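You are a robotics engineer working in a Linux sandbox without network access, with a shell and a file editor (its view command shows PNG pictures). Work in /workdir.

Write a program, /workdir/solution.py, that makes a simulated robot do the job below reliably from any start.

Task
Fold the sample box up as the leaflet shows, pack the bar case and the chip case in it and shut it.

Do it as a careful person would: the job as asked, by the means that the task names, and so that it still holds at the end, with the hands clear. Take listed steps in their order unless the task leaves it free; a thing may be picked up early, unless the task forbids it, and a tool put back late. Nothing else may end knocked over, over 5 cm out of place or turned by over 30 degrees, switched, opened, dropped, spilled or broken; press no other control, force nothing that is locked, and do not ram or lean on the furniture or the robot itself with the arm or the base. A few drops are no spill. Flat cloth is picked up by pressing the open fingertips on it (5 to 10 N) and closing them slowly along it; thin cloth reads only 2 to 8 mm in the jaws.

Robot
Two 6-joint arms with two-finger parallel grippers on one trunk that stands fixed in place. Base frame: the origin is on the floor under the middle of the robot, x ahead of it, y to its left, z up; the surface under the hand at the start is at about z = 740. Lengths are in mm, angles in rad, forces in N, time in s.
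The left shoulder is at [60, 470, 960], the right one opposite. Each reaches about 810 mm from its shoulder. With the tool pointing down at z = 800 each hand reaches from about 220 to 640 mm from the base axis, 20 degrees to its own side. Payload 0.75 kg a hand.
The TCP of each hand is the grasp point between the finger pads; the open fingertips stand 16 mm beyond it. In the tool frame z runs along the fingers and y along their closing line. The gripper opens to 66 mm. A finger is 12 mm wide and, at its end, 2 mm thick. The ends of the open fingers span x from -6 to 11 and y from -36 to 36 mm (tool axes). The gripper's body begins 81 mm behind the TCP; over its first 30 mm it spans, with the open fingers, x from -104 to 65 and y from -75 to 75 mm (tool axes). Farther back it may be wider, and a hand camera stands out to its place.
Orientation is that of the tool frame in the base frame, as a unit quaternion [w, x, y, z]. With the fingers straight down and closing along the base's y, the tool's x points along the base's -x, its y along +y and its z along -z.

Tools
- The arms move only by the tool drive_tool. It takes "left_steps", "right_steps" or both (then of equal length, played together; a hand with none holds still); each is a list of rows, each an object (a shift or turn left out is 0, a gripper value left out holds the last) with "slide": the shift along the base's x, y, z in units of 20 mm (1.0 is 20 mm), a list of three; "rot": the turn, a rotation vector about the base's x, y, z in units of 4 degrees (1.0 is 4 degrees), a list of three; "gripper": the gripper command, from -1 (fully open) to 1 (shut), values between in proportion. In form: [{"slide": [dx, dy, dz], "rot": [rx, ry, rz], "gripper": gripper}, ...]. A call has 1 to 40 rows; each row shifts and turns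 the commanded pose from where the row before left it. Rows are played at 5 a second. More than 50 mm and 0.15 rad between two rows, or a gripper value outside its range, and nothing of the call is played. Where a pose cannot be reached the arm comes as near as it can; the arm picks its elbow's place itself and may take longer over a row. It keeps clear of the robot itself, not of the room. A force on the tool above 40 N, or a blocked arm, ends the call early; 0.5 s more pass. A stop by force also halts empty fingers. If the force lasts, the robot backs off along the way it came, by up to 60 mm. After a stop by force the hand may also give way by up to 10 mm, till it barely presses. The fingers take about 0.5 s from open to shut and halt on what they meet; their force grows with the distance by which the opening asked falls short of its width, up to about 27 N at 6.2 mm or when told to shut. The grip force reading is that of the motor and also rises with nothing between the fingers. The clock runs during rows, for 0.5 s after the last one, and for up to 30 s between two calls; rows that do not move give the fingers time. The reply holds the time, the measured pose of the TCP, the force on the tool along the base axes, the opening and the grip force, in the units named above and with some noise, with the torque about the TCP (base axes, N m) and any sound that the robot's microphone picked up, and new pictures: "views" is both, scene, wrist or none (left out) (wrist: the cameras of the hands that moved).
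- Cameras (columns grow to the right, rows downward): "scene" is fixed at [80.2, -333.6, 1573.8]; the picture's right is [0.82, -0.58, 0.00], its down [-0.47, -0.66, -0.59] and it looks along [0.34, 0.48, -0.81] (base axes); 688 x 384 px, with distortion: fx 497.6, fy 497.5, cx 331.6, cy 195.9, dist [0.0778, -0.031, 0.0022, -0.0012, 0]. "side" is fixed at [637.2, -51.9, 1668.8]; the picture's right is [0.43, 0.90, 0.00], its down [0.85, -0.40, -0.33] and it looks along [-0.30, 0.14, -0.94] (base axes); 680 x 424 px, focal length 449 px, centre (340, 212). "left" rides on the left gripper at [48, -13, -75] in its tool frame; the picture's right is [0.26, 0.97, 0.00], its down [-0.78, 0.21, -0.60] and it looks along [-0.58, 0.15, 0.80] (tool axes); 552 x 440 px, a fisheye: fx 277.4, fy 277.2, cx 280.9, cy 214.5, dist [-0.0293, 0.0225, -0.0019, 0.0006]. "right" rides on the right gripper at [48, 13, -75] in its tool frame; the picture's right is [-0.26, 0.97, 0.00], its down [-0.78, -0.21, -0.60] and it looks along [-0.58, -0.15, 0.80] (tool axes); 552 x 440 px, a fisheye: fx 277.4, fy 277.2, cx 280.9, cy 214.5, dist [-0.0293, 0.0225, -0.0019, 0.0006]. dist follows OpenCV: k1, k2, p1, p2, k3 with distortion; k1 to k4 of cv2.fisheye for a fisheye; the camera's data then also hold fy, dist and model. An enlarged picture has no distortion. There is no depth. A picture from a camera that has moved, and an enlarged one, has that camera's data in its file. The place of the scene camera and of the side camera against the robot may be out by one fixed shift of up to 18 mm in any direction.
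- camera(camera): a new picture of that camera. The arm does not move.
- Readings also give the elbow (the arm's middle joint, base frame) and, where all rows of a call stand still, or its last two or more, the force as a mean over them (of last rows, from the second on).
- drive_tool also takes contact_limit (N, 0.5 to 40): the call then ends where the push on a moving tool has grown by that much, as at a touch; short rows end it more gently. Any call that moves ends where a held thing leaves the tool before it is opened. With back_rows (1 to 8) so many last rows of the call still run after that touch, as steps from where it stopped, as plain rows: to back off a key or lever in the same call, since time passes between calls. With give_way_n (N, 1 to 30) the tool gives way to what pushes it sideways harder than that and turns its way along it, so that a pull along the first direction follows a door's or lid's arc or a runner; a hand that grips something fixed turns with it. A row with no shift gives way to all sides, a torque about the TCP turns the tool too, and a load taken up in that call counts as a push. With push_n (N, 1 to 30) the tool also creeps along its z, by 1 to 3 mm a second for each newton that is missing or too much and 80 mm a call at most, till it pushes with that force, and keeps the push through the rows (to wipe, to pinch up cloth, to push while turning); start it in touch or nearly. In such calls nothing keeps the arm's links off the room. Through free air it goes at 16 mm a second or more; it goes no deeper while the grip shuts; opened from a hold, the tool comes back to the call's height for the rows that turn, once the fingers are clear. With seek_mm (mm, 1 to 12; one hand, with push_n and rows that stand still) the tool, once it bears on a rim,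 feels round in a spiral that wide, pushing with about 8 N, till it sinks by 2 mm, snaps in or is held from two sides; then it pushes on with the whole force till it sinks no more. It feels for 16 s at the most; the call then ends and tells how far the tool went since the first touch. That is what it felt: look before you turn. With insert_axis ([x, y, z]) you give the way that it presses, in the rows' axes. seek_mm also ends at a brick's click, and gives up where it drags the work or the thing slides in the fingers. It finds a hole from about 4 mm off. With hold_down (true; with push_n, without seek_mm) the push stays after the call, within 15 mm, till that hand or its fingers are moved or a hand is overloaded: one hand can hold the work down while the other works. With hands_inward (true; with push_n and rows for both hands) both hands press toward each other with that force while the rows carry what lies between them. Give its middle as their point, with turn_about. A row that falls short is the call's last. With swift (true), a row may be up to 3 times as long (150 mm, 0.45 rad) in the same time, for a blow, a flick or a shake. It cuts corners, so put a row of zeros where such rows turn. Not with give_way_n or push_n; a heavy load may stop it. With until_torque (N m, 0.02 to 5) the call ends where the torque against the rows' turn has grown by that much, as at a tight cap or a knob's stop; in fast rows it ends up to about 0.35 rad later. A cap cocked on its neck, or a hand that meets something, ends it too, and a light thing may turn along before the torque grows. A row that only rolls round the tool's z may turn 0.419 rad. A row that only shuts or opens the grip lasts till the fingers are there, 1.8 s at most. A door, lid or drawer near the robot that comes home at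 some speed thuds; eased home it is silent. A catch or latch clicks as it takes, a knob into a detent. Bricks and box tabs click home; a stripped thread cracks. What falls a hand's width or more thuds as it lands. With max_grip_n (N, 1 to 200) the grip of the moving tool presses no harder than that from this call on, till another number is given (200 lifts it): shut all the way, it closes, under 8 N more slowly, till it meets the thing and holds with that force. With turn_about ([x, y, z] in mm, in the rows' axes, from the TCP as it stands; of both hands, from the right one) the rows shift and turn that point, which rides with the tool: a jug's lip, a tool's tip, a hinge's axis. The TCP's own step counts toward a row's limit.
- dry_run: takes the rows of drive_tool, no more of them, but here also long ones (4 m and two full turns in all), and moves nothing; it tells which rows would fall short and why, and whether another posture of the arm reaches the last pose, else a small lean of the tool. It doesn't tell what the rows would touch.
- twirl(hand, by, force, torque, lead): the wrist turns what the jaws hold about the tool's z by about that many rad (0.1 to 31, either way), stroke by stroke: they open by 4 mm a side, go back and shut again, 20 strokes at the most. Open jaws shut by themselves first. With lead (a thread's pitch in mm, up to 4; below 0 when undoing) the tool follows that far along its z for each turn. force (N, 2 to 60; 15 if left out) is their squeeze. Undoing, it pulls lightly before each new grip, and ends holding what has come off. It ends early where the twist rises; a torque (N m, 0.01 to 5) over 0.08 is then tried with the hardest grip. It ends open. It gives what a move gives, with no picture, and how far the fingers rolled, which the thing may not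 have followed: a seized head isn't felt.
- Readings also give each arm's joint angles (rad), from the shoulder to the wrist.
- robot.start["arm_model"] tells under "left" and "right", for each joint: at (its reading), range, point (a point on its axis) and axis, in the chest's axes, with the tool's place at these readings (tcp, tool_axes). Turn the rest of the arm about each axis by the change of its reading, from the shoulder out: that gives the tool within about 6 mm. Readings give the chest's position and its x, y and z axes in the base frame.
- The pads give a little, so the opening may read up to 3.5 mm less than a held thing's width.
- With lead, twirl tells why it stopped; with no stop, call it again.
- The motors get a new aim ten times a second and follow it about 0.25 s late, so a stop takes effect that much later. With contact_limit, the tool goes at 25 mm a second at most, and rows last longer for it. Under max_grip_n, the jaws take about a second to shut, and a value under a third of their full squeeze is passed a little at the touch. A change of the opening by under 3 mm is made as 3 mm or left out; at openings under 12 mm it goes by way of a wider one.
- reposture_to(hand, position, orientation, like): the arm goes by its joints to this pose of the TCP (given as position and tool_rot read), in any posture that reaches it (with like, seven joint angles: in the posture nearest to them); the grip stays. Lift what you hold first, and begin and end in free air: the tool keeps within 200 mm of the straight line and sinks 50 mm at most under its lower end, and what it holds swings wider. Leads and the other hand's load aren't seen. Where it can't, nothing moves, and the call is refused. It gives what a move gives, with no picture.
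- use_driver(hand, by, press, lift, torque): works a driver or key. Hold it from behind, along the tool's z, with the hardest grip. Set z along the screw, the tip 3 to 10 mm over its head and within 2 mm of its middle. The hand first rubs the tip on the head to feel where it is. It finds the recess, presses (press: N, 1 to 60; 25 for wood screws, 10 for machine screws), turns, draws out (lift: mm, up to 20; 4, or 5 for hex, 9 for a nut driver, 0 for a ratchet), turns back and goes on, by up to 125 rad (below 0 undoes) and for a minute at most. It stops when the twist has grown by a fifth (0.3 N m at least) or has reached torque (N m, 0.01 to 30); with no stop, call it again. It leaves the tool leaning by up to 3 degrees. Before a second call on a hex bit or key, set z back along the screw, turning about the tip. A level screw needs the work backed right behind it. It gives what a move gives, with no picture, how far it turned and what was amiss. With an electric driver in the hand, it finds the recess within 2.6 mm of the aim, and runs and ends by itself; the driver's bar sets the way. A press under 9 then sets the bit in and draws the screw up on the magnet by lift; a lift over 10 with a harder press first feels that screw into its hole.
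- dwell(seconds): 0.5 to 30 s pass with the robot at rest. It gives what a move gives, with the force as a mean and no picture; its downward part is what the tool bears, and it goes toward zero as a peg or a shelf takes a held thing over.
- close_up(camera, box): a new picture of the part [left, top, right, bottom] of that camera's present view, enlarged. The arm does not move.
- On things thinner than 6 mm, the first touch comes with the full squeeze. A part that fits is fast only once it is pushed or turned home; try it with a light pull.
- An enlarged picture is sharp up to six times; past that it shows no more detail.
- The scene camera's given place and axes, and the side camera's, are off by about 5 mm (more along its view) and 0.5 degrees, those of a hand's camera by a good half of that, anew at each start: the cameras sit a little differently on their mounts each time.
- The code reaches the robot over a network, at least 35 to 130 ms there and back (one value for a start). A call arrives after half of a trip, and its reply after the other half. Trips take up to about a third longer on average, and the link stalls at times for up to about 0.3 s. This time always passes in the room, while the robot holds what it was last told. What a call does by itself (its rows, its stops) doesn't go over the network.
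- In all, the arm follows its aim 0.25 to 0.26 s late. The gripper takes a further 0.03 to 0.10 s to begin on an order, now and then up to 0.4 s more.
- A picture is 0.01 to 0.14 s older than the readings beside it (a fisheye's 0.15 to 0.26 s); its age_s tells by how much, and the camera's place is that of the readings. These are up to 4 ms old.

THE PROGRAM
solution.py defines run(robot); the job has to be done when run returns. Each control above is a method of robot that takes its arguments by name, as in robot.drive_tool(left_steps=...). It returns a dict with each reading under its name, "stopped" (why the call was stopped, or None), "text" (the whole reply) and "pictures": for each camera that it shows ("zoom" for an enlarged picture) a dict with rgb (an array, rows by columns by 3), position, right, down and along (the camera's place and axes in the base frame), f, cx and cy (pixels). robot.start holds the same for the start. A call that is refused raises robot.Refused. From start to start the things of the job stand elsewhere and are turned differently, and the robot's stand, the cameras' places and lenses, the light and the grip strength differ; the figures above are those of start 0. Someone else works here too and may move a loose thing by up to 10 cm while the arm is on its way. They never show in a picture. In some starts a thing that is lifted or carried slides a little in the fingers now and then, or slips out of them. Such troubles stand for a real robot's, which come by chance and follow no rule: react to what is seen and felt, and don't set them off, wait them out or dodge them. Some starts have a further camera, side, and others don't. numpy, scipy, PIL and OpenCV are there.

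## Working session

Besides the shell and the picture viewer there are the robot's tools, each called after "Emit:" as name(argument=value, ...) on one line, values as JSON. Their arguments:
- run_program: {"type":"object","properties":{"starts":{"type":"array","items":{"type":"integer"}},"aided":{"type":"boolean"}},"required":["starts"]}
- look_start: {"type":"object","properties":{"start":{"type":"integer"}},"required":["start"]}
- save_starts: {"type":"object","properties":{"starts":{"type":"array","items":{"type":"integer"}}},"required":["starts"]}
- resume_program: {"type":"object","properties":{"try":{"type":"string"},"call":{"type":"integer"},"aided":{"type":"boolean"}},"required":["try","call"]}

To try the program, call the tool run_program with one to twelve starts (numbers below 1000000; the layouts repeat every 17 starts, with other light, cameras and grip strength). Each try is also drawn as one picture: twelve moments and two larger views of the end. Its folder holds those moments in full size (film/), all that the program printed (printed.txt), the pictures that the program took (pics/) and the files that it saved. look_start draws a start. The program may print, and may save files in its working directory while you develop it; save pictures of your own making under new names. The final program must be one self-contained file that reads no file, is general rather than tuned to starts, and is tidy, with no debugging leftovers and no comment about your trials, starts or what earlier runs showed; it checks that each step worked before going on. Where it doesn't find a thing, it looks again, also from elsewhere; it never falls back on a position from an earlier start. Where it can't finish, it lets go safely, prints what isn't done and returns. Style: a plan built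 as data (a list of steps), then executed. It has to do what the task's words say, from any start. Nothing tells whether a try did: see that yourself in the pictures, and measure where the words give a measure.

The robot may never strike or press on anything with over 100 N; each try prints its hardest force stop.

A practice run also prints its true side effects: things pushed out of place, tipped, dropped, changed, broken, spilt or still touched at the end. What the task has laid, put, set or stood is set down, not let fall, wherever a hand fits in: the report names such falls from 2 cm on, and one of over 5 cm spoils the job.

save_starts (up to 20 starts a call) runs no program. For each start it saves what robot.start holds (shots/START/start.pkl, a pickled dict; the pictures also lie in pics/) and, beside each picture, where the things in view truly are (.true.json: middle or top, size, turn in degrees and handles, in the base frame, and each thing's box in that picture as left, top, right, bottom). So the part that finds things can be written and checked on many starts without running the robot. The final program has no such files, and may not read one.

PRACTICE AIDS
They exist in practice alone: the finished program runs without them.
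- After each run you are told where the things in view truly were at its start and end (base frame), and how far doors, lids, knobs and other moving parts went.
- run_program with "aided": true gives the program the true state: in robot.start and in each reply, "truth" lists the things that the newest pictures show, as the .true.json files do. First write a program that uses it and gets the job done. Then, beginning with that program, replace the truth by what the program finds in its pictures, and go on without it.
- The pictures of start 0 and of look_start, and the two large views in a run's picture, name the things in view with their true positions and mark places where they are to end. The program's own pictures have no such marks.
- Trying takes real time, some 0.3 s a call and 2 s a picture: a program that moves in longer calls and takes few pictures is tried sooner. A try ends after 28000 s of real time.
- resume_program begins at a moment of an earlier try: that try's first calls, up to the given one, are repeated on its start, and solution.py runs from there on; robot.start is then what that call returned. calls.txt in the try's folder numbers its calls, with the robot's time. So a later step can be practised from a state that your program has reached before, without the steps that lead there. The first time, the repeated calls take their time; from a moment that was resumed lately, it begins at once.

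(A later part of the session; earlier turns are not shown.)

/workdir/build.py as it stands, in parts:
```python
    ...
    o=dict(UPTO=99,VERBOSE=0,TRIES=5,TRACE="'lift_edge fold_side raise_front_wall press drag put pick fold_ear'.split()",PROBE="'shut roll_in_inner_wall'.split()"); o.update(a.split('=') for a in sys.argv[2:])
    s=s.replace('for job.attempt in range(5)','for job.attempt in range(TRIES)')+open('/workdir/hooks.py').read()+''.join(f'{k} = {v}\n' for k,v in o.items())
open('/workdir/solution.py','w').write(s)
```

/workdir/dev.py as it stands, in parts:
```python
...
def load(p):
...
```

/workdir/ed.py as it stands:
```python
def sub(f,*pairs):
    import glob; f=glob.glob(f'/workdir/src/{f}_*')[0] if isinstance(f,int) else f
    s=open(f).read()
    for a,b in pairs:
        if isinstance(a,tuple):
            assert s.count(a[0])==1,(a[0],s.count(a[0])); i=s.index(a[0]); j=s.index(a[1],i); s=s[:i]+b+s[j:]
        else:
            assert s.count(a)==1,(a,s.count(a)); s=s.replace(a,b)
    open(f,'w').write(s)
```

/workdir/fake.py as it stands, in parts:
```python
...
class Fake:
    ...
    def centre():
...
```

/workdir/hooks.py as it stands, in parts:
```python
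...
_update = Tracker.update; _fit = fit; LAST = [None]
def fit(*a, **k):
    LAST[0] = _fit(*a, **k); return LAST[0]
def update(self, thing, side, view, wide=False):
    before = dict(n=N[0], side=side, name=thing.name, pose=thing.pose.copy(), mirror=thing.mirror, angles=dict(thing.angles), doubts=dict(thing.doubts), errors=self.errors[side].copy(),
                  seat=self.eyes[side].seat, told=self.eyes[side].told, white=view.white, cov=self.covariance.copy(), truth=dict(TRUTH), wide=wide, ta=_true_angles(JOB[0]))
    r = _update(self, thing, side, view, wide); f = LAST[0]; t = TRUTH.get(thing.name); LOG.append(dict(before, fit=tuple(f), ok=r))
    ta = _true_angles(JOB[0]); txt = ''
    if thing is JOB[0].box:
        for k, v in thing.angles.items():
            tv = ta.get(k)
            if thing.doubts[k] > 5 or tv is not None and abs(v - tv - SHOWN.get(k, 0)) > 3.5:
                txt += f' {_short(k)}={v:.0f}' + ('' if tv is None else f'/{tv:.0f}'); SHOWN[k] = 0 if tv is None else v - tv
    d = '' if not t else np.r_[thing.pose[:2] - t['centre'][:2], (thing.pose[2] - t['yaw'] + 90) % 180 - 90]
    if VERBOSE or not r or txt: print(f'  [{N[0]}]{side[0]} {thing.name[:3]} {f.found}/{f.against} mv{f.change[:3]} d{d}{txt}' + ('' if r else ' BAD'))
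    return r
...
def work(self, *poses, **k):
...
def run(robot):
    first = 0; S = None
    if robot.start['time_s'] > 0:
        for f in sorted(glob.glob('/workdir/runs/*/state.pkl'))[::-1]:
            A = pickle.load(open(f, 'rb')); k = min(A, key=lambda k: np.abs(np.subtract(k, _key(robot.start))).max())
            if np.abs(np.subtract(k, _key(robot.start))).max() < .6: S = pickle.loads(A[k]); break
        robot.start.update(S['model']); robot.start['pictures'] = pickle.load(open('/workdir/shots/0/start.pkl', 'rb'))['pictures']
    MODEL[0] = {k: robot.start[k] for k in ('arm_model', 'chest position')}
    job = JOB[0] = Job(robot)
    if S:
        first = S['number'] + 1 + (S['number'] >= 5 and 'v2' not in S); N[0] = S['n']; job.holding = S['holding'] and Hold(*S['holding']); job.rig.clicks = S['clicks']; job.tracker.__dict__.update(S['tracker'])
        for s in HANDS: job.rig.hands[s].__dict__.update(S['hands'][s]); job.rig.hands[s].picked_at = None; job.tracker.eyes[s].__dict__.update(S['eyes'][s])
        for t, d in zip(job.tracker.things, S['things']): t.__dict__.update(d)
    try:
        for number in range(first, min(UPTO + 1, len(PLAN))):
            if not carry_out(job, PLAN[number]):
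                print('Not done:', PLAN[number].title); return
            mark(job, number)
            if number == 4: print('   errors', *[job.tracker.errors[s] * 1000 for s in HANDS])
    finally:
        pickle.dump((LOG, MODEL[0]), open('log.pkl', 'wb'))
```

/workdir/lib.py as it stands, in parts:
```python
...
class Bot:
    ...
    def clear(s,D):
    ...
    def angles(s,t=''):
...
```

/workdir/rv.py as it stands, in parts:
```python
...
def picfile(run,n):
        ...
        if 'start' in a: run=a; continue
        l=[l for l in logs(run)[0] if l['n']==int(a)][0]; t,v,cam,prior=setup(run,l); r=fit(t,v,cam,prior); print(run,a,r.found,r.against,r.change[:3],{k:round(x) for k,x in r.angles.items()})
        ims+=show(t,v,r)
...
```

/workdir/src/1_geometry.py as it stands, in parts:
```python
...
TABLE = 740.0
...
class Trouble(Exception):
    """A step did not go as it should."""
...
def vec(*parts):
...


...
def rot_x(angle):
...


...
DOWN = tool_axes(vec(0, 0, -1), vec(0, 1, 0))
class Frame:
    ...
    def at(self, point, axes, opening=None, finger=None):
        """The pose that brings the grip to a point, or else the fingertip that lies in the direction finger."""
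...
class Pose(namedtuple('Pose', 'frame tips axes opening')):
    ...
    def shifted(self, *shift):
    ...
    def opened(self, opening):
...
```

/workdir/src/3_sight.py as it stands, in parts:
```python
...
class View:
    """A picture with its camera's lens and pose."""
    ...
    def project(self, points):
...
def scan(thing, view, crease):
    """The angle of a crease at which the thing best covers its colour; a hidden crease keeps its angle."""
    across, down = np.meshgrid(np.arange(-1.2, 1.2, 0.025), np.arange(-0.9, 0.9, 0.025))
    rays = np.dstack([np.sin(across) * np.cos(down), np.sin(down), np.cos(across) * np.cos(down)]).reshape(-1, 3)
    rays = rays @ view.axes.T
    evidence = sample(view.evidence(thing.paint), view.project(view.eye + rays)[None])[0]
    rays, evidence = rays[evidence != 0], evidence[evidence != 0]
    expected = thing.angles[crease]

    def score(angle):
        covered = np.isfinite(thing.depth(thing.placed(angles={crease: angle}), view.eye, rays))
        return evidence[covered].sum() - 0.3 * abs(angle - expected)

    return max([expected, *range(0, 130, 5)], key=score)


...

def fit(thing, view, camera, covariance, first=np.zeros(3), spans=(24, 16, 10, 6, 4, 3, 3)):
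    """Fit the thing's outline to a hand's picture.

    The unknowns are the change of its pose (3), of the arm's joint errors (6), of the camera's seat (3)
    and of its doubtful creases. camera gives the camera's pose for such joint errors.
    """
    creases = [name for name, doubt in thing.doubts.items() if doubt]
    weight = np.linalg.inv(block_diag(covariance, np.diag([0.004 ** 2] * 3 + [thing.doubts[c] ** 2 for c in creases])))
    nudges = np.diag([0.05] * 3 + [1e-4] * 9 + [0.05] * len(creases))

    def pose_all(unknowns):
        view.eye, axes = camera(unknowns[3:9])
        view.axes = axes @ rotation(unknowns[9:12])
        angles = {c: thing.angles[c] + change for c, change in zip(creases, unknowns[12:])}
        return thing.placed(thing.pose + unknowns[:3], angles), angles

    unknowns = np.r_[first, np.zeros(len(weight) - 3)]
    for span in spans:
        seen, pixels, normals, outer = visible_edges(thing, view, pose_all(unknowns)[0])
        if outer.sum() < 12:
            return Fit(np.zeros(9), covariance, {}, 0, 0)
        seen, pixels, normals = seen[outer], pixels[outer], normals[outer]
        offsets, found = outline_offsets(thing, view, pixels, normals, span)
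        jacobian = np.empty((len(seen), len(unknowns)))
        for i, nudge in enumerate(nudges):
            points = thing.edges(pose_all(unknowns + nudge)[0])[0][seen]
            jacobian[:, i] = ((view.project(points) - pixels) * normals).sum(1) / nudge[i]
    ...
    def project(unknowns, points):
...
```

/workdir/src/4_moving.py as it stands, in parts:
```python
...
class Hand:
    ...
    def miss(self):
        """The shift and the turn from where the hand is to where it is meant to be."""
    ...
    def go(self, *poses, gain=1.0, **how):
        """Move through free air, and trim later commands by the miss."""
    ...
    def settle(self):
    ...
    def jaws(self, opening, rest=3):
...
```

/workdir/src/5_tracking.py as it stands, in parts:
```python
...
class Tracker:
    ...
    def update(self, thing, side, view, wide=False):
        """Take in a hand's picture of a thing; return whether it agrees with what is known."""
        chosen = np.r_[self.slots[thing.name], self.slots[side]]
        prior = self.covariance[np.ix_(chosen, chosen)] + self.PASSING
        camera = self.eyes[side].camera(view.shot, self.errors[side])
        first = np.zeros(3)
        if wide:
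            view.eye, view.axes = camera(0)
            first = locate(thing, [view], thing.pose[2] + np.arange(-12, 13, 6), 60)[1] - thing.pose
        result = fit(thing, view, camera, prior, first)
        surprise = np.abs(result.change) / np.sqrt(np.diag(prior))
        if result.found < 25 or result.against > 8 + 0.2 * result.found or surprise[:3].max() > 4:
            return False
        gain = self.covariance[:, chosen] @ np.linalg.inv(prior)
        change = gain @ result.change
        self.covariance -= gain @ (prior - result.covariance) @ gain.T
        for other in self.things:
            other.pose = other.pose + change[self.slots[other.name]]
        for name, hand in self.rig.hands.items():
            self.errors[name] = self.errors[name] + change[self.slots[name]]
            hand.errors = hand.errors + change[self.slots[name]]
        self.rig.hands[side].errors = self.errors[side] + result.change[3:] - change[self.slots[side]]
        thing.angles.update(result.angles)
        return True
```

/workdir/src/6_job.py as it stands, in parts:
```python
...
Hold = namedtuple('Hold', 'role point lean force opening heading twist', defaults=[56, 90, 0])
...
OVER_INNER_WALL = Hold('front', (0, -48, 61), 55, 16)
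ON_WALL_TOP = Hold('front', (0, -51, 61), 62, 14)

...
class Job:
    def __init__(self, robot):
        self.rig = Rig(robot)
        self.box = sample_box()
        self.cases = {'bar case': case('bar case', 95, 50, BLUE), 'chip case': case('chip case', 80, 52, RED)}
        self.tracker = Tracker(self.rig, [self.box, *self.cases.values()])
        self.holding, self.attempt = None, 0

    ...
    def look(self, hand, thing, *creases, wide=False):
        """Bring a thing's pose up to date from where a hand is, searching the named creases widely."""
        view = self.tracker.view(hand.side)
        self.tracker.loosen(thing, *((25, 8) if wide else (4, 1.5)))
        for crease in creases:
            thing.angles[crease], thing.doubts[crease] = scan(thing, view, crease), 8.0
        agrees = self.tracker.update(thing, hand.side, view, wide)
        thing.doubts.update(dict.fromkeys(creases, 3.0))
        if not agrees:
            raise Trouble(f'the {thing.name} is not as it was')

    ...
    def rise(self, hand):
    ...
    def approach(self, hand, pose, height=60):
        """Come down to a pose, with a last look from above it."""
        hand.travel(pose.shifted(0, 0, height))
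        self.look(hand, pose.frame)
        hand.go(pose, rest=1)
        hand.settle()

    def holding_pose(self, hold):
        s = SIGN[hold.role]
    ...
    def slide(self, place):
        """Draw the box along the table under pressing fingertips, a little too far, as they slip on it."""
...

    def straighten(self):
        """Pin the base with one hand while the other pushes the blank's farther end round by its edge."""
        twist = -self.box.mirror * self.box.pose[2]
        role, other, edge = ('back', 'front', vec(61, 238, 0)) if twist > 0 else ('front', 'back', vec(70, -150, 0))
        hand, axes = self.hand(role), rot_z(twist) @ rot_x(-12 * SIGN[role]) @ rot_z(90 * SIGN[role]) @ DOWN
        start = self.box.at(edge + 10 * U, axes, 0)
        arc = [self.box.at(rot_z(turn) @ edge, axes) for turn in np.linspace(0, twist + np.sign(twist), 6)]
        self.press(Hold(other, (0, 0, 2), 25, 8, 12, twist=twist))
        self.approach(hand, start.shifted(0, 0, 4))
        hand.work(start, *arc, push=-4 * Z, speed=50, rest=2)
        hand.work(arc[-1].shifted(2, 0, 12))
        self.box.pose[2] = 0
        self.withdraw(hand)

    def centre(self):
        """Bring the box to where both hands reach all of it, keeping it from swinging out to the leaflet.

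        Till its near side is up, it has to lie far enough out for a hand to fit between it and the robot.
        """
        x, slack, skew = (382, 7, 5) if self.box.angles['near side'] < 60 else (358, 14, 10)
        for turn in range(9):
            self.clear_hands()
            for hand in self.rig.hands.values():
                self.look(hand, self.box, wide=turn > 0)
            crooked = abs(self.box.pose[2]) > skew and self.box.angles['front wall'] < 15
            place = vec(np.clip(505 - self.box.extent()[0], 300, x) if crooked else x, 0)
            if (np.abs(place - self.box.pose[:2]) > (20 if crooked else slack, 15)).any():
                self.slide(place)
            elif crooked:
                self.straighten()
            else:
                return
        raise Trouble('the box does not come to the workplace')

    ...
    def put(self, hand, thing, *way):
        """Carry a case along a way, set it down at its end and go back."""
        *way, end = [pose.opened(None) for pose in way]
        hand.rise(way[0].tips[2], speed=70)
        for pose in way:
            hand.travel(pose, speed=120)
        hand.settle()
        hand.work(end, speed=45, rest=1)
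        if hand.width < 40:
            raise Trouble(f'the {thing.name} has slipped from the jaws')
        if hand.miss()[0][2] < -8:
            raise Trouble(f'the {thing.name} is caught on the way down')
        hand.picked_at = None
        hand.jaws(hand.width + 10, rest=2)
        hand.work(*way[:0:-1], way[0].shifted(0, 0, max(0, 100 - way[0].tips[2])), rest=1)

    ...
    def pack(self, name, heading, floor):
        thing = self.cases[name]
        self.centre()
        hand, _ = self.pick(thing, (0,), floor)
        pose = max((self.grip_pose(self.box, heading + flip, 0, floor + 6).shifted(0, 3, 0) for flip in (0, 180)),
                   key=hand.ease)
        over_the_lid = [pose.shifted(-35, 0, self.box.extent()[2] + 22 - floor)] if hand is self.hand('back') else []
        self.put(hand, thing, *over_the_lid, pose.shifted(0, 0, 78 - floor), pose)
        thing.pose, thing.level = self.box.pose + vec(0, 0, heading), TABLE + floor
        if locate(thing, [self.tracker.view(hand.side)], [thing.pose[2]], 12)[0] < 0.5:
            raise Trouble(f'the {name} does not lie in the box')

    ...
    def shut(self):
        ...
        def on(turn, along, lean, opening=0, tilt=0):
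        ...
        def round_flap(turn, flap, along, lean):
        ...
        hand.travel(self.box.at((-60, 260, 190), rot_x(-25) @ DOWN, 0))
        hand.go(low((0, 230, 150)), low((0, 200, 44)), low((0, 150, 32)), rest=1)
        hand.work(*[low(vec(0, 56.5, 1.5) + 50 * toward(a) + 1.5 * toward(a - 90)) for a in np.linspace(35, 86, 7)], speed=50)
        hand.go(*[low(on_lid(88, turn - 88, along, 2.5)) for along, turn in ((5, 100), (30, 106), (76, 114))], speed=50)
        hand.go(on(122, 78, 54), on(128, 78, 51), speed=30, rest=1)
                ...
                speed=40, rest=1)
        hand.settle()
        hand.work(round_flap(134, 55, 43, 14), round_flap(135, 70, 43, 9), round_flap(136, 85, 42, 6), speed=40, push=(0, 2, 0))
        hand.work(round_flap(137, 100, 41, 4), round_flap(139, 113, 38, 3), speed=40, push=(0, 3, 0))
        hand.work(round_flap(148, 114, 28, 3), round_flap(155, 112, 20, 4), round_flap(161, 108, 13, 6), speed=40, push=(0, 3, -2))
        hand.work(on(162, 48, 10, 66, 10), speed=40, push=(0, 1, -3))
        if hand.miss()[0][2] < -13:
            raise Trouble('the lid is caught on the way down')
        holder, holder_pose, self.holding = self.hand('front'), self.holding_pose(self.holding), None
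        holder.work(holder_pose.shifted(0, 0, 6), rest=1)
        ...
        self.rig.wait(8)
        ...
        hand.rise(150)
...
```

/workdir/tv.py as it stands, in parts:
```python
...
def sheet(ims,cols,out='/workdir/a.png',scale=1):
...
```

View /workdir/a.png

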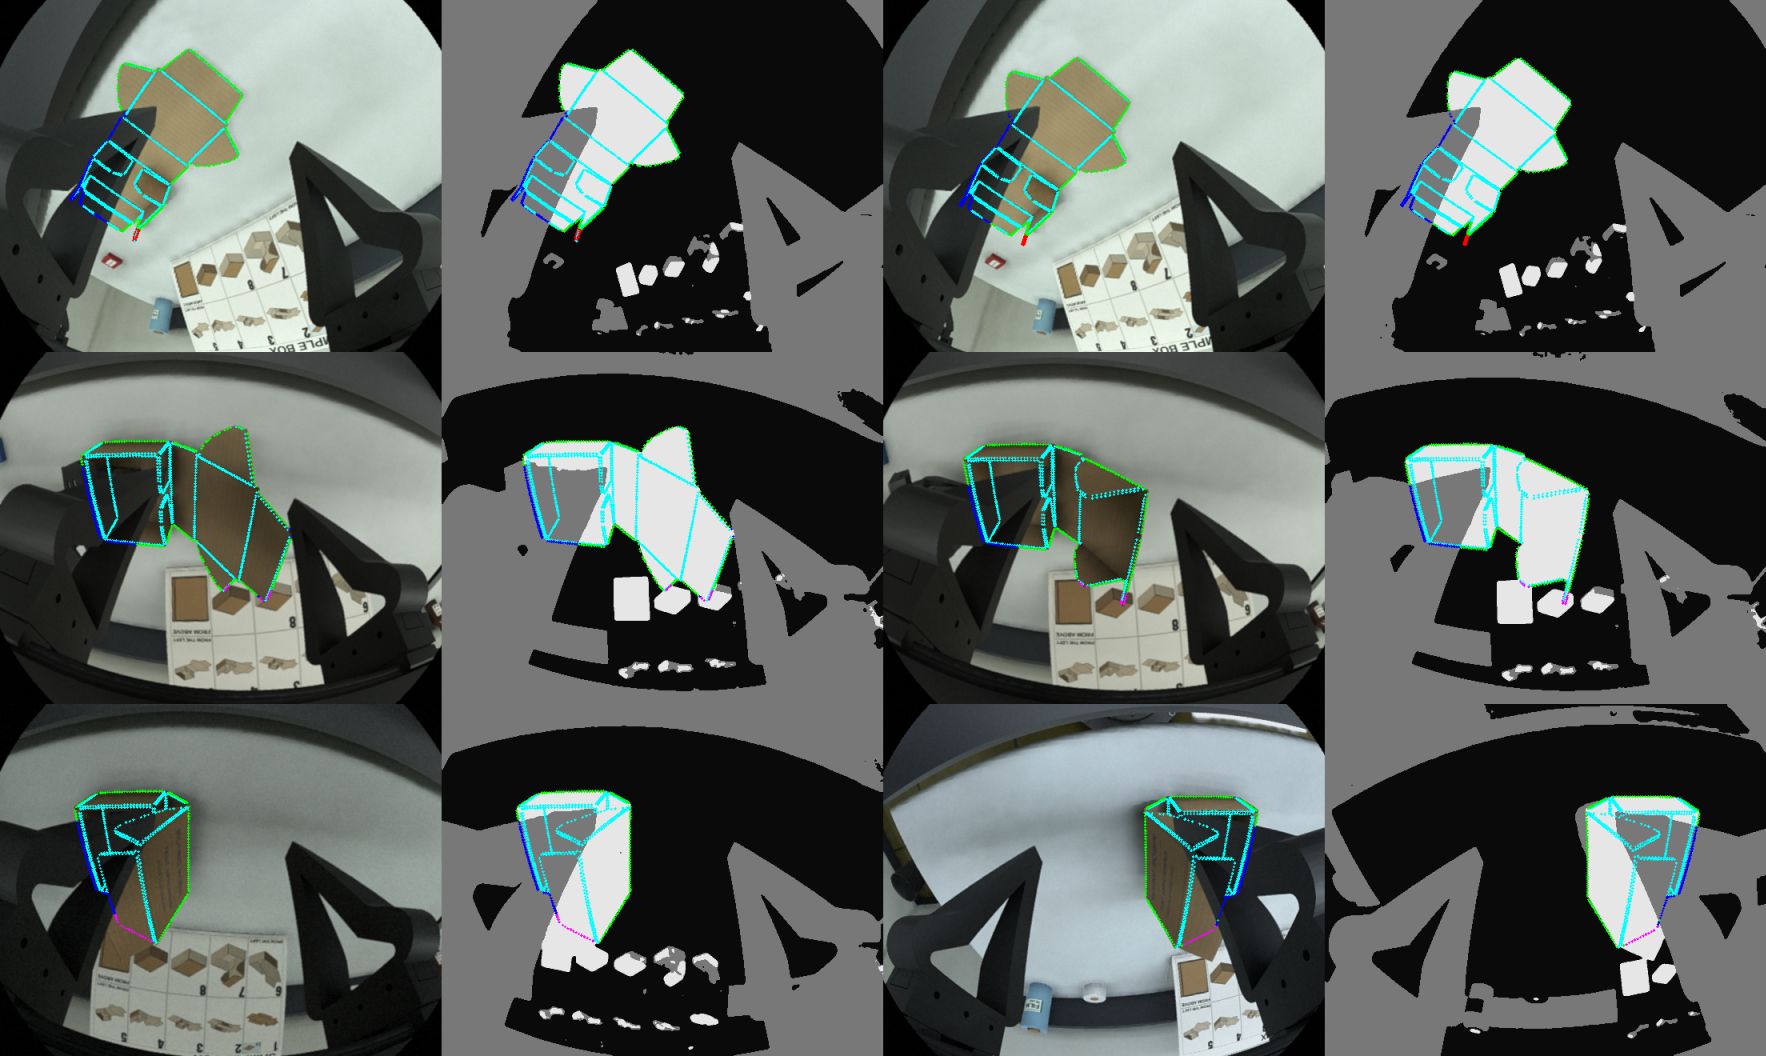

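```bash
cd /workdir
python3 - <<'E'
from ed import sub
sub(3,("""    \"\"\"The angle of a crease at which the thing best covers its colour; a hidden crease keeps its angle.\"\"\"
""","""    \"\"\"The two distinct angles of a crease at which the thing best covers its colour; a hidden crease keeps its angle.\"\"\"
"""),
("""    return max([expected, *range(0, 130, 5)], key=score)
""","""    ranked = sorted([expected, *range(0, 130, 5)], key=score, reverse=True)
    return ranked[0], next(angle for angle in ranked if abs(angle - ranked[0]) > 25)
"""),
("def fit(thing, view, camera, covariance, first=np.zeros(3), spans=(24, 16, 10, 6, 4, 3, 3)):","def fit(thing, view, camera, covariance, first, guess):"),
("""    and of its doubtful creases. camera gives the camera's pose for such joint errors.
""","""    and of its doubtful creases. camera gives the camera's pose for such joint errors. The fit begins with
    a first change of the pose, and with the angles in guess in place of the thing's own.
"""),
("angles = {c: thing.angles[c] + change for","angles = {c: guess.get(c, thing.angles[c]) + change for"),
("    for span in spans:\n","    for span in (24, 16, 10, 6, 4, 3, 3):\n"))
sub(5,("def update(self, thing, side, view, wide=False):","def update(self, thing, side, view, wide=False, other_guesses=()):"),
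("""        result = fit(thing, view, camera, prior, first)
""","""        result = fit(thing, view, camera, prior, first, {})
        for guess in other_guesses:
            other = fit(thing, view, camera, prior, first, guess)
            if other.found - 2 * other.against > result.found - 2 * result.against + 25:
                result = other
"""),("""        for other in self.things:
            other.pose = other.pose + change[self.slots[other.name]]""","""        for each in self.things:
            each.pose = each.pose + change[self.slots[each.name]]"""))
sub(6,("""        for crease in creases:
            thing.angles[crease], thing.doubts[crease] = scan(thing, view, crease), 8.0
        agrees = self.tracker.update(thing, hand.side, view, wide)
""","""        other_guesses = []
        for crease in creases:
            thing.angles[crease], runner_up = scan(thing, view, crease)
            thing.doubts[crease] = 8.0
            other_guesses.append({crease: runner_up})
        agrees = self.tracker.update(thing, hand.side, view, wide, other_guesses)
"""),
("""        hand.settle()
        hand.work(end, speed=45, rest=1)
        if hand.width < 40:""","""        hand.go(end.shifted(0, 0, 14), speed=60, rest=1)
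        hand.work(end.shifted(0, 0, -1), speed=45, rest=1)
        if hand.width < 40:"""),
("hand.miss()[0][2] < -8:\n            raise Trouble(f'the {thing.name} is caught","hand.miss()[0][2] < -14:\n            raise Trouble(f'the {thing.name} is caught"),
("self.holding, self.attempt = None, 0","self.holding, self.attempt, self.packed = None, 0, False"),
("""        thing.pose, thing.level = self.box.pose + vec(0, 0, heading), TABLE + floor
""","""        thing.pose, thing.level, self.packed = self.box.pose + vec(0, 0, heading), TABLE + floor, True
"""),
("""    def straighten(self):""",'''    def tow(self, place):
        """Grip the front wall from above and draw the box along by it, as cases cover its floor."""
        hand, pose = self.hand('front'), self.box.at((0, -53, 50), rot_x(4) @ DOWN, 30)
        self.approach(hand, pose)
        hand.jaws(0)
        if not 6 < hand.width < 14:
            raise Trouble('the front wall is not in the jaws')
        self.box.pose = vec(*place, 0)
        hand.work(pose.opened(None), push=-2 * Z, speed=40, rest=1)
        hand.jaws(30, rest=2)
        hand.rise(130)

    def straighten(self):'''),
("""            if (np.abs(place - self.box.pose[:2]) > (20 if crooked else slack, 15)).any():
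                self.slide(place)
""","""            if (np.abs(place - self.box.pose[:2]) > (20 if crooked else slack, 25 if self.packed else 15)).any():
                (self.tow if self.packed else self.slide)(place)
"""),
("ON_WALL_TOP = Hold('front', (0, -51, 61), 62, 14)","ON_WALL_TOP = Hold('front', (0, -52.5, 61), 62, 14)"),
(("        hand.work(round_flap(134, 55, 43, 14)","        holder, holder_pose"),"""        hand.work(round_flap(134, 55, 43, 14), round_flap(135, 70, 43, 9), round_flap(136, 85, 42, 6), speed=40, push=(0, 2, 0))
        hand.work(round_flap(137, 105, 41, 4), round_flap(139, 123, 39, 3), round_flap(148, 129, 33, 3),
                  round_flap(156, 129, 26, 4), round_flap(162, 125, 17, 6), speed=40, push=(0, 3, -2))
        hand.work(on(163, 48, 10, 66, 10), speed=40, push=(0, 1, -3))
        if hand.miss()[0][2] < -5:
            raise Trouble('the lid is caught on the way down')
"""))
sub('hooks.py',("def update(self, thing, side, view, wide=False):","def update(self, thing, side, view, wide=False, og=()):"),
("r = _update(self, thing, side, view, wide); f = LAST[0];","LAST.clear(); r = _update(self, thing, side, view, wide, og); f = max(LAST, key=lambda x: x.found - 2 * x.against + 25 * (x is LAST[0]));"),
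("    LAST[0] = _fit(*a, **k); return LAST[0]","    LAST.append(_fit(*a, **k)); return LAST[-1]"),
("        for t, d in zip(job.tracker.things, S['things']): t.__dict__.update(d)\n","        for t, d in zip(job.tracker.things, S['things']): t.__dict__.update(d)\n        job.packed = first > 19\n    if 'BEFORE' in globals(): exec(BEFORE)\n"))
sub('rv.py',("r=fit(t,v,cam,prior);","r=fit(t,v,cam,prior,np.zeros(3),{});"))
E
cat build.py; cat fake.py
```

```text
import glob,sys
s=''.join(open(f).read() for f in sorted(glob.glob('/workdir/src/[1-9]_*.py')))
if sys.argv[1]!='final':
    o=dict(UPTO=99,VERBOSE=0,TRIES=5,TRACE="'lift_edge fold_side raise_front_wall press drag put pick fold_ear'.split()",PROBE="'shut roll_in_inner_wall'.split()"); o.update(a.split('=') for a in sys.argv[2:])
    s=s.replace('for job.attempt in range(5)','for job.attempt in range(TRIES)')+open('/workdir/hooks.py').read()+''.join(f'{k} = {v}\n' for k,v in o.items())
open('/workdir/solution.py','w').write(s)
# offline: perfect follower, no pictures; reports reach and clearances
import glob,pickle,sys
exec(''.join(open(f).read() for f in sorted(glob.glob('/workdir/src/[1-9]_*.py'))))
from lib import hull,pts,gap,SLAB
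from dev import truth
np.set_printoptions(precision=1,suppress=True,linewidth=200)
class Fake:
    Refused=KeyError
    def __init__(s,n): s.start=pickle.load(open(f'/workdir/shots/{n}/start.pkl','rb'))
def box_gap(box,X):
    T,S=box.placed(); L=np.einsum('nij,nki->nkj',T,X[None]-S[:,None]); d=(np.einsum('nmj,nkj->nkm',box.planes[...,:3],L)-box.planes[:,None,:,3]).max(2)
    i=d.min(1).argmin(); return d.min(),list(box.panels)[i]
def check(n,verbose):
    T=truth(n); job=Job(Fake(n)); rig=job.rig; rig.reply=dict(rig.reply); W={s:66 for s in HANDS}; worst={}; rows=[0]
    def note(k,v,lim,extra=''):
        if v<lim and v<worst.get(k,(999,))[0]: worst[k]=(v,extra)
    def hullpts(h):
        p,R=h.read(); return p+pts(hull(W[h.side]))@R.T
    def work(s,*poses,speed=120,spin=32,push=None,rest=0):
        tips,axes=s.aim(); q=s.aimed; o=rig.hands['left' if s.side=='right' else 'right']; fn=[f.function+':'+str(f.lineno) for f in __import__('inspect').stack(0)[1:5] if f.function not in('go','travel','rise')][0]; Xo=hullpts(o)
        for pose in poses:
            e,E=pose.in_room(); t=rotvec(E@axes.T); k=int(max(norm(e-tips)/speed,np.degrees(norm(t))/spin)/ROW-1e-6)+1; rows[0]+=k
            if pose.opening is not None: W[s.side]=pose.opening
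            B=hull(W[s.side]); P=pts(B); nb=len(pts(B[:5]))
            for a in np.arange(k,0,-2)[::-1]/k:
                p,R=tips+a*(e-tips),rotation(a*t)@axes; q=s.arm.inverse(p,R,q); X=p+P@R.T
                note(s.side[0]+' stretch',590-norm(p-216*R[:,2]-s.arm.points[1]),0,fn); note(s.side[0]+' q5',q[4]*100,33,fn); note(s.side[0]+' limit',100*min((q-s.arm.limits[:,0]).min(),(s.arm.limits[:,1]-q).min()),8,fn)
                note('hands',gap(B,(Xo-p)@R),12,fn); note('slab',gap(SLAB,X-vec(0,0,18*(push is not None))),14,fn); note('leaflet',(np.minimum(565,555-.236*(X[:,1]-40))+.65*(X[:,2]-740)-X[:,0]).min(),20 if i>2 else -999,fn); note('table',X[:nb,2].min()-740,9,fn)
                g,name=box_gap(job.box,X[:nb]); note(s.side[0]+' body-'+name,g,6,fn)
                if speed>=200: g,name=box_gap(job.box,np.vstack([X,p])); note(s.side[0]+' travel-'+name,g,8,fn)
            tips,axes=e,E
        rows[0]+=rest+4; s.aimed=q; x=Rotation.from_matrix(axes).as_quat(); w=W[s.side]
        rig.reply.update({s.side+'_position':tips-16*axes[:,2],s.side+'_tool_rot':[x[3],*x[:3]],s.side+'_joint angles':np.insert(q,2,0),s.side+'_width':w if w else 50 if 'case' in step.title else 2})
    Hand.work=work
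    def wait(t): rows[0]+=5*t
    rig.wait=wait; job.tracker.view=lambda c:None; job.tracker.update=lambda *a,**k:99; Eye.refine=lambda *a:0
    def look(hand,thing,*c,wide=False):
        rig.clicks=2; return 99
    job.look=look; seen={}; globals()['locate']=lambda *a:(1,0); c0=job.centre
    def centre():
        c0()
        if i>3 and X0: job.box.pose[:]=X0
    job.centre=centre
    def search(thing,*a):
        if thing.name not in seen: t=T[thing.name]; seen[thing.name]=vec(*t['centre'][:2],t['yaw'])
        thing.pose=seen[thing.name].copy(); return True
    job.tracker.search=search; find=job.find
    dn=job.draw_nearer
    job.draw_nearer=lambda *a:(print('   draw nearer'),dn(*a))
    for i,step in enumerate(PLAN[:UP]):
        worst.clear(); ok=carry_out(job,step)
        if worst or verbose: print(n,i,step.title,f't={rows[0]/5:.0f}',*[f'| {k} {v:.0f} {e}' for k,(v,e) in worst.items()])
import os; X0=eval(os.environ.get('X0','None')); UP=int(sys.argv[1])
for n in sys.argv[2:]: check(int(n),UP>10)
```

```bash
cd /workdir && (for X in "(372,25,3)" "(344,-25,-3)"; do echo $X; X0="$X" python3 fake.py 99 0 15 | grep -E "pack|shut" | cut -c1-260; done > /tmp/a.txt & for X in "(372,-25,3)" "(344,25,-3)"; do echo $X; X0="$X" python3 fake.py 99 0 15 | grep -E "pack|shut" | cut -c1-260; done > /tmp/b.txt; wait); cat /tmp/a.txt /tmp/b.txt; python3 build.py dev VERBOSE=1 TRIES=2 "PROBE=['shut']" "TRACE=['tow','press']"; grep -h "=== 20" runs/062_start{39,44,50}/dev.txt
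```

```text
(372,25,3)
0 19 pack the chip case t=853 | r stretch -3 put:1318
0 20 pack the bar case t=881 | r stretch -9 withdraw:905
0 21 shut the box t=960 | r stretch -9 withdraw:905 | l body-flap -1 shut:1363 | l body-lid -1 shut:1362
15 19 pack the chip case t=873 | r stretch -3 put:1309
15 20 pack the bar case t=904 | r stretch -6 withdraw:905
15 21 shut the box t=981 | r stretch -7 withdraw:905 | r body-flap -1 shut:1363 | r body-lid -1 shut:1362
(344,-25,-3)
0 19 pack the chip case t=854
0 20 pack the bar case t=880
0 21 shut the box t=958 | l body-flap -1 shut:1363 | l body-lid -1 shut:1362
15 19 pack the chip case t=871
15 20 pack the bar case t=901
15 21 shut the box t=981 | r body-flap -1 shut:1363 | r body-lid -1 shut:1362
(372,-25,3)
0 19 pack the chip case t=854
0 20 pack the bar case t=881
0 21 shut the box t=961 | l body-flap -1 shut:1363 | l body-lid -1 shut:1362
15 19 pack the chip case t=873
15 20 pack the bar case t=904
15 21 shut the box t=981 | r body-flap -1 shut:1363 | r body-lid -1 shut:1362
(344,25,-3)
0 19 pack the chip case t=855
0 20 pack the bar case t=882
0 21 shut the box t=960 | l body-flap -1 shut:1363 | l body-lid -1 shut:1362
15 19 pack the chip case t=873
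15 20 pack the bar case t=905
15 21 shut the box t=985 | r body-flap -1 shut:1363 | r body-lid -1 shut:1362
=== 20 pack the bar case | call 579 t 1010
=== 20 pack the bar case | call 502 t 922
=== 20 pack the bar case | call 545 t 969
```

```bash
cd /workdir && python3 - <<'E'
from ed import sub
sub(6,("(20 if crooked else slack, 25 if self.packed else 15)","(20 if crooked else slack, 15)"))
E
python3 build.py dev VERBOSE=0 TRIES=2 "PROBE=['shut']" "TRACE=['tow']"
```

```text
(no output)
```

Emit:
resume_program(try="062_start39", call=579, aided=true)

```text
start 39: the program ran to its end; ended at 1184 s after 94 calls; force stops 0; side effects: none; picture: runs/063_start39/film.png
truly, at the start (base frame, mm): sample box middle [378.0, 77.0, 741.0], turned 33.0 degrees; bar case middle [264.0, -126.0, 748.0], turned 172.0 degrees; sample box inside top [377.0, 78.0, 743.0], turned 33.0 degrees; chip case middle [366.0, -234.0, 748.0], turned -71.0 degrees; sample box back wall middle [331.0, 149.0, 741.0], turned to -0.0 degrees (shut 90.0, open 0.0); sample box left side middle [294.0, 22.0, 741.0], turned to -0.0 degrees (shut 90.0, open 0.0); sample box left back ear middle [249.0, 91.0, 741.0], turned to 0.0 degrees (shut 90.0, open 0.0); sample box front wall middle [425.0, 5.0, 741.0], turned to -0.0 degrees (shut 90.0, open 0.0); sample box right side middle [462.0, 132.0, 741.0], turned to -0.0 degrees (shut 90.0, open 0.0); sample box left front ear middle [339.0, -47.0, 741.0], turned to -0.0 degrees (shut 90.0, open 0.0); sample box right back ear middle [417.0, 201.0, 741.0], turned to 0.0 degrees (shut 90.0, open 0.0); sample box lid middle [287.0, 216.0, 741.0], turned to -0.0 degrees (shut 90.0, open 0.0); sample box wall top middle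 [442.0, -22.0, 741.0], turned to -0.0 degrees (shut 90.0, open 0.0); sample box left lid wing middle [213.0, 171.0, 741.0], turned to 0.0 degrees (shut 90.0, open 0.0); sample box right front ear middle [507.0, 62.0, 741.0], turned to -0.0 degrees (shut 90.0, open 0.0); sample box inner wall middle [460.0, -49.0, 741.0], turned to -0.0 degrees (shut 90.0, open 0.0)
truly, at the end (base frame, mm): sample box middle [366.0, -28.0, 741.0], turned 0.0 degrees; bar case middle [365.0, -30.0, 767.0], turned -180.0 degrees; sample box inside top [366.0, -26.0, 743.0], turned 0.0 degrees; chip case middle [363.0, -30.0, 751.0], turned 90.0 degrees; sample box lid flap middle [365.0, 61.0, 898.0], turned to 72.1 degrees (shut 90.0, open 0.0); sample box left lid wing middle [300.0, 55.0, 842.0], turned to 94.4 degrees (shut 90.0, open 0.0); sample box lid middle [365.0, 74.0, 836.0], turned to 31.9 degrees (shut 90.0, open 0.0); sample box right lid wing middle [431.0, 55.0, 842.0], turned to 93.1 degrees (shut 90.0, open 0.0); sample box left back ear middle [323.0, 25.0, 771.0], turned to 91.2 degrees (shut 90.0, open 0.0); sample box back wall middle [366.0, 48.0, 764.0], turned to 49.2 degrees (shut 90.0, open 0.0); sample box left side middle [294.0, -28.0, 771.0], turned to 89.8 degrees (shut 90.0, open 0.0); sample box right back ear middle [408.0, 25.0, 771.0], turned to 90.9 degrees (shut 90.0, open 0.0); sample box wall top middle [366.0, -81.0, 799.0], turned to 93.9 degrees (shut 90.0, open 0.0); sample box front wall middle [366.0, -85.0, 771.0], turned to 89.5 degrees (shut 90.0, open 0.0); sample box inner wall middle [366.0, -78.0, 770.0], turned to 85.4 degrees (shut 90.0, open 0.0); sample box right side middle [437.0, -28.0, 771.0], turned to 89.8 degrees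 (shut 90.0, open 0.0)
truly, parts that move: sample box back wall turns from 90 (shut) to 0 (open) degrees: -0 at the start, -0.5 to 91 on the way, 49.2 at the end; sample box left side turns from 90 (shut) to 0 (open) degrees: -0 at the start, -0 to 147.3 on the way, 89.8 at the end; sample box left back ear turns from 90 (shut) to 0 (open) degrees: 0 at the start, -25.1 to 153.5 on the way, 91.2 at the end; sample box front wall turns from 90 (shut) to 0 (open) degrees: -0 at the start, -5.3 to 90.5 on the way, 89.5 at the end; sample box right side turns from 90 (shut) to 0 (open) degrees: -0 at the start, -0.1 to 146.4 on the way, 89.8 at the end; sample box left front ear turns from 90 (shut) to 0 (open) degrees: -0 at the start, -24.9 to 153.7 on the way, 89.6 at the end; sample box right back ear turns from 90 (shut) to 0 (open) degrees: 0 at the start, -22.7 to 153 on the way, 90.9 at the end; sample box lid turns from 90 (shut) to 0 (open) degrees: -0 at the start, -0.1 to 61.2 on the way, 31.9 at the end
shut the box: the lid stands at 29 degrees
shut the box: the lid stands at 4 degrees
Not done: shut the box
```

```bash
cd /workdir; cut -c1-130 runs/063_start39/dev.txt
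```

```text
  [582]l sam 82/0 mv[ 0.6 -0.7 -0.2] d[-3.5 -5.  -0.6] wt=84/95 iw=95/84 fbe=95/90
  [585]r sam 112/0 mv[ 0.9  2.2 -0.4] d[-3.3 -1.6 -1. ] nbe=95/91
  [590]l sam 212/0 mv[ 1.4 -1.8  0.3] d[-1.9 -3.4 -0.7] bw=40/42
    [591]l shut:16 e[ 0.2 -2.2  4.3] F[ 7 -5  0] w0.0/24.1
    [592]l shut:17 e[-3.1  4.3 -8. ] F[-5  4  5] w0.0/24.7
    [593]l shut:18 e[2.7 1.6 0.3] F[-7  7  3] w0.0/24.4
    [594]l shut:19 e[ 4.7 -1.   1.9] F[ 0  2 -5] w0.0/24.6
    [595]l shut:20 e[1.3 0.6 1.4] F[-5  9  2] w0.0/24.3
    [596]l shut:21 e[-2.7  0.9  2.2] F[-6 12  0] w64.1/0.4
    [597]l shut:23 e[-1.5 -1.2 -0.4] F[-6  7  2] w64.1/0.2
    [598]l shut:23 e[-1.  -0.9 -0.6] F[  5 -11   0] w64.1/0.4
    [599]l shut:23 e[-0.8 -0.5 -0.9] F[  4 -10   0] w64.1/0.6
    [600]l shut:24 e[1.5 1.3 3.7] F[-7 13  2] w64.3/0.6
       box 367 -1 743 3.0 2 bw=86 ffe=90 fs=90 fw=94 f=89 fw=90 iw=84 lid=49 nfe=90 ns=90 nw=95 wt=95
    [602]l shut:25 e[ 0.7 -3.7 13.9] F[  4 -13   9] w65.8/0.5
       box 366 -3 741 3.0 0 bw=83 fbe=89 f=116 lid=60 nbe=89
    [604]l shut:27 e[ 2.1 13.3 -1.1] F[-13  29  13] w66.0/1.9
       box 368 -5 741 3.0 0 bw=91 fbe=104 f=120 nbe=104
    [606]r shut:31 e[ 1.8 -0.9 -1. ] F[-1 -1 -5] w55.9/0.1
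    [607]r shut:32 e[0.9 0.9 1.3] F[ 6  4 -7] w55.9/0.0
    [608]l shut:33 e[ 3.7  5.5 16.3] F[-1  4 29] w66.0/1.5
       box 370 -16 741 3.0 0 lid=58
    [611]l shut:35 e[ 4.  -0.4  8.2] F[-1  6 -2] w66.0/1.4
    [612]l shut:36 e[ 0.9  0.2 -2. ] F[ 0  2 -5] w65.8/0.3
  [618]l sam 141/8 mv[  3.1 -17.6  -0.3] d[-2.8  4.  -0. ] bw=49/47 lid=28/29 f=92/71
  [619]l sam 140/7 mv[-0.5 -3.6 -0.2] d[-3.3  0.4 -0.2] lid=29/29
shut the box: the lid stands at 29 degrees
  [623]l sam 86/0 mv[-2.  -1.1  0.3] d[-5.3 -0.7  0.1] bw=50/47 lid=26/29 f=76/71
  [624]r sam 125/0 mv[ 0.9 -0.8 -0.2] d[-4.4 -1.5 -0.1] bw=48/47 lid=26/29 f=75/71
    [631]r tow:4 e[ 0.5  0.8 -0.7] F[-7 -9  1] w8.9/30.8
    [632]r tow:8 e[ 3.3 -2.9 -0.9] F[-4 -9  3] w8.9/31.3
    [633]r tow:9 e[1.8 2.1 0.3] F[-2 -3 -4] w29.8/0.0
    [634]r tow:10 e[ 2.2  1.  -4.6] F[-1  0 -4] w29.8/0.1
  [644]l sam 163/0 mv[ 2.  -2.5  0.6] d[-1.3 -3.7 -0.5] bw=46/46 f=70/71
    [645]l shut:16 e[ 2.1 -0.   2.8] F[ 8 -4  0] w0.0/21.5
    [646]l shut:17 e[-3.2  3.1 -5.7] F[-6  3  5] w0.0/21.1
    [647]l shut:18 e[3.1 1.3 0.3] F[-6  7  4] w0.0/21.9
    [648]l shut:19 e[ 2.6 -0.7  1.5] F[-1  1 -6] w0.0/21.7
    [649]l shut:20 e[ 0.3 -0.1  2.6] F[-6  7  2] w0.0/21.7
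    [650]l shut:21 e[-2.2  1.3  0.8] F[-6 11 -1] w64.1/0.1
    [651]l shut:23 e[-1.   1.5 -2.5] F[-4  5  2] w64.1/0.0
    [652]l shut:23 e[-0.3  0.3 -1.8] F[ 4 -5 -2] w64.3/0.3
    [653]l shut:23 e[-0.3  0.3 -1.6] F[ 0  0 -4] w64.3/0.3
    [654]l shut:24 e[2.9 0.6 4.7] F[-8 12  1] w64.3/0.1
       box 364 -3 743 1.0 2 bw=82 f=79
    [656]l shut:25 e[ 1.7 -3.5 14.1] F[  5 -13   7] w66.0/0.1
       box 364 -5 741 1.0 0 fbe=89 f=117 lid=61 nbe=89
    [658]l shut:27 e[ 3.6 13.4  0.7] F[-15  31  13] w66.0/0.1
       box 366 -7 741 0.0 0 bw=91 fbe=103 f=121 lid=59 nbe=103
    [660]r shut:31 e[ 0.4 -0.9  0.7] F[-2 -1 -6] w55.7/0.1
    [661]r shut:32 e[-1.3  0.8  1.7] F[ 5  4 -7] w55.7/0.1
    [662]l shut:33 e[ 5.2  4.3 17.9] F[-2  4 29] w66.0/0.1
       box 368 -20 741 1.0 0 lid=57
    [665]l shut:35 e[ 2.6 -4.1 14.4] F[-4  9 -1] w66.0/0.1
    [666]l shut:36 e[ 0.2 -2.8 -2.2] F[ 0  2 -5] w66.0/0.1
  [672]l sam 113/29 mv[ 3.1 -0.1 -1.3] d[-0.3 24.1 -0.8] bw=79/49 lid=3/32 f=93/72
  [673]l sam 134/24 mv[-0.7  0.2 -0.2] d[-0.9 24.4 -1. ] lid=4/32
shut the box: the lid stands at 4 degrees
Not done: shut the box
```

```bash
cd /workdir && python3 - <<'E'
from rv import *
run='063_start39'; ims=[]
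for n in (601,603,605,609):
    s=load(picfile(run,n)); v=View(s,np.ones(3)); c=v.project(vec(366,-10,810)).astype(int); im=s['rgb'][max(0,c[1]-70):c[1]+70,max(0,c[0]-90):c[0]+90]
    ims.append(cv2.resize(im,None,fx=4,fy=4,interpolation=cv2.INTER_CUBIC))
sheet(ims,2,scale=1)
E
```

```text
(no output)
```

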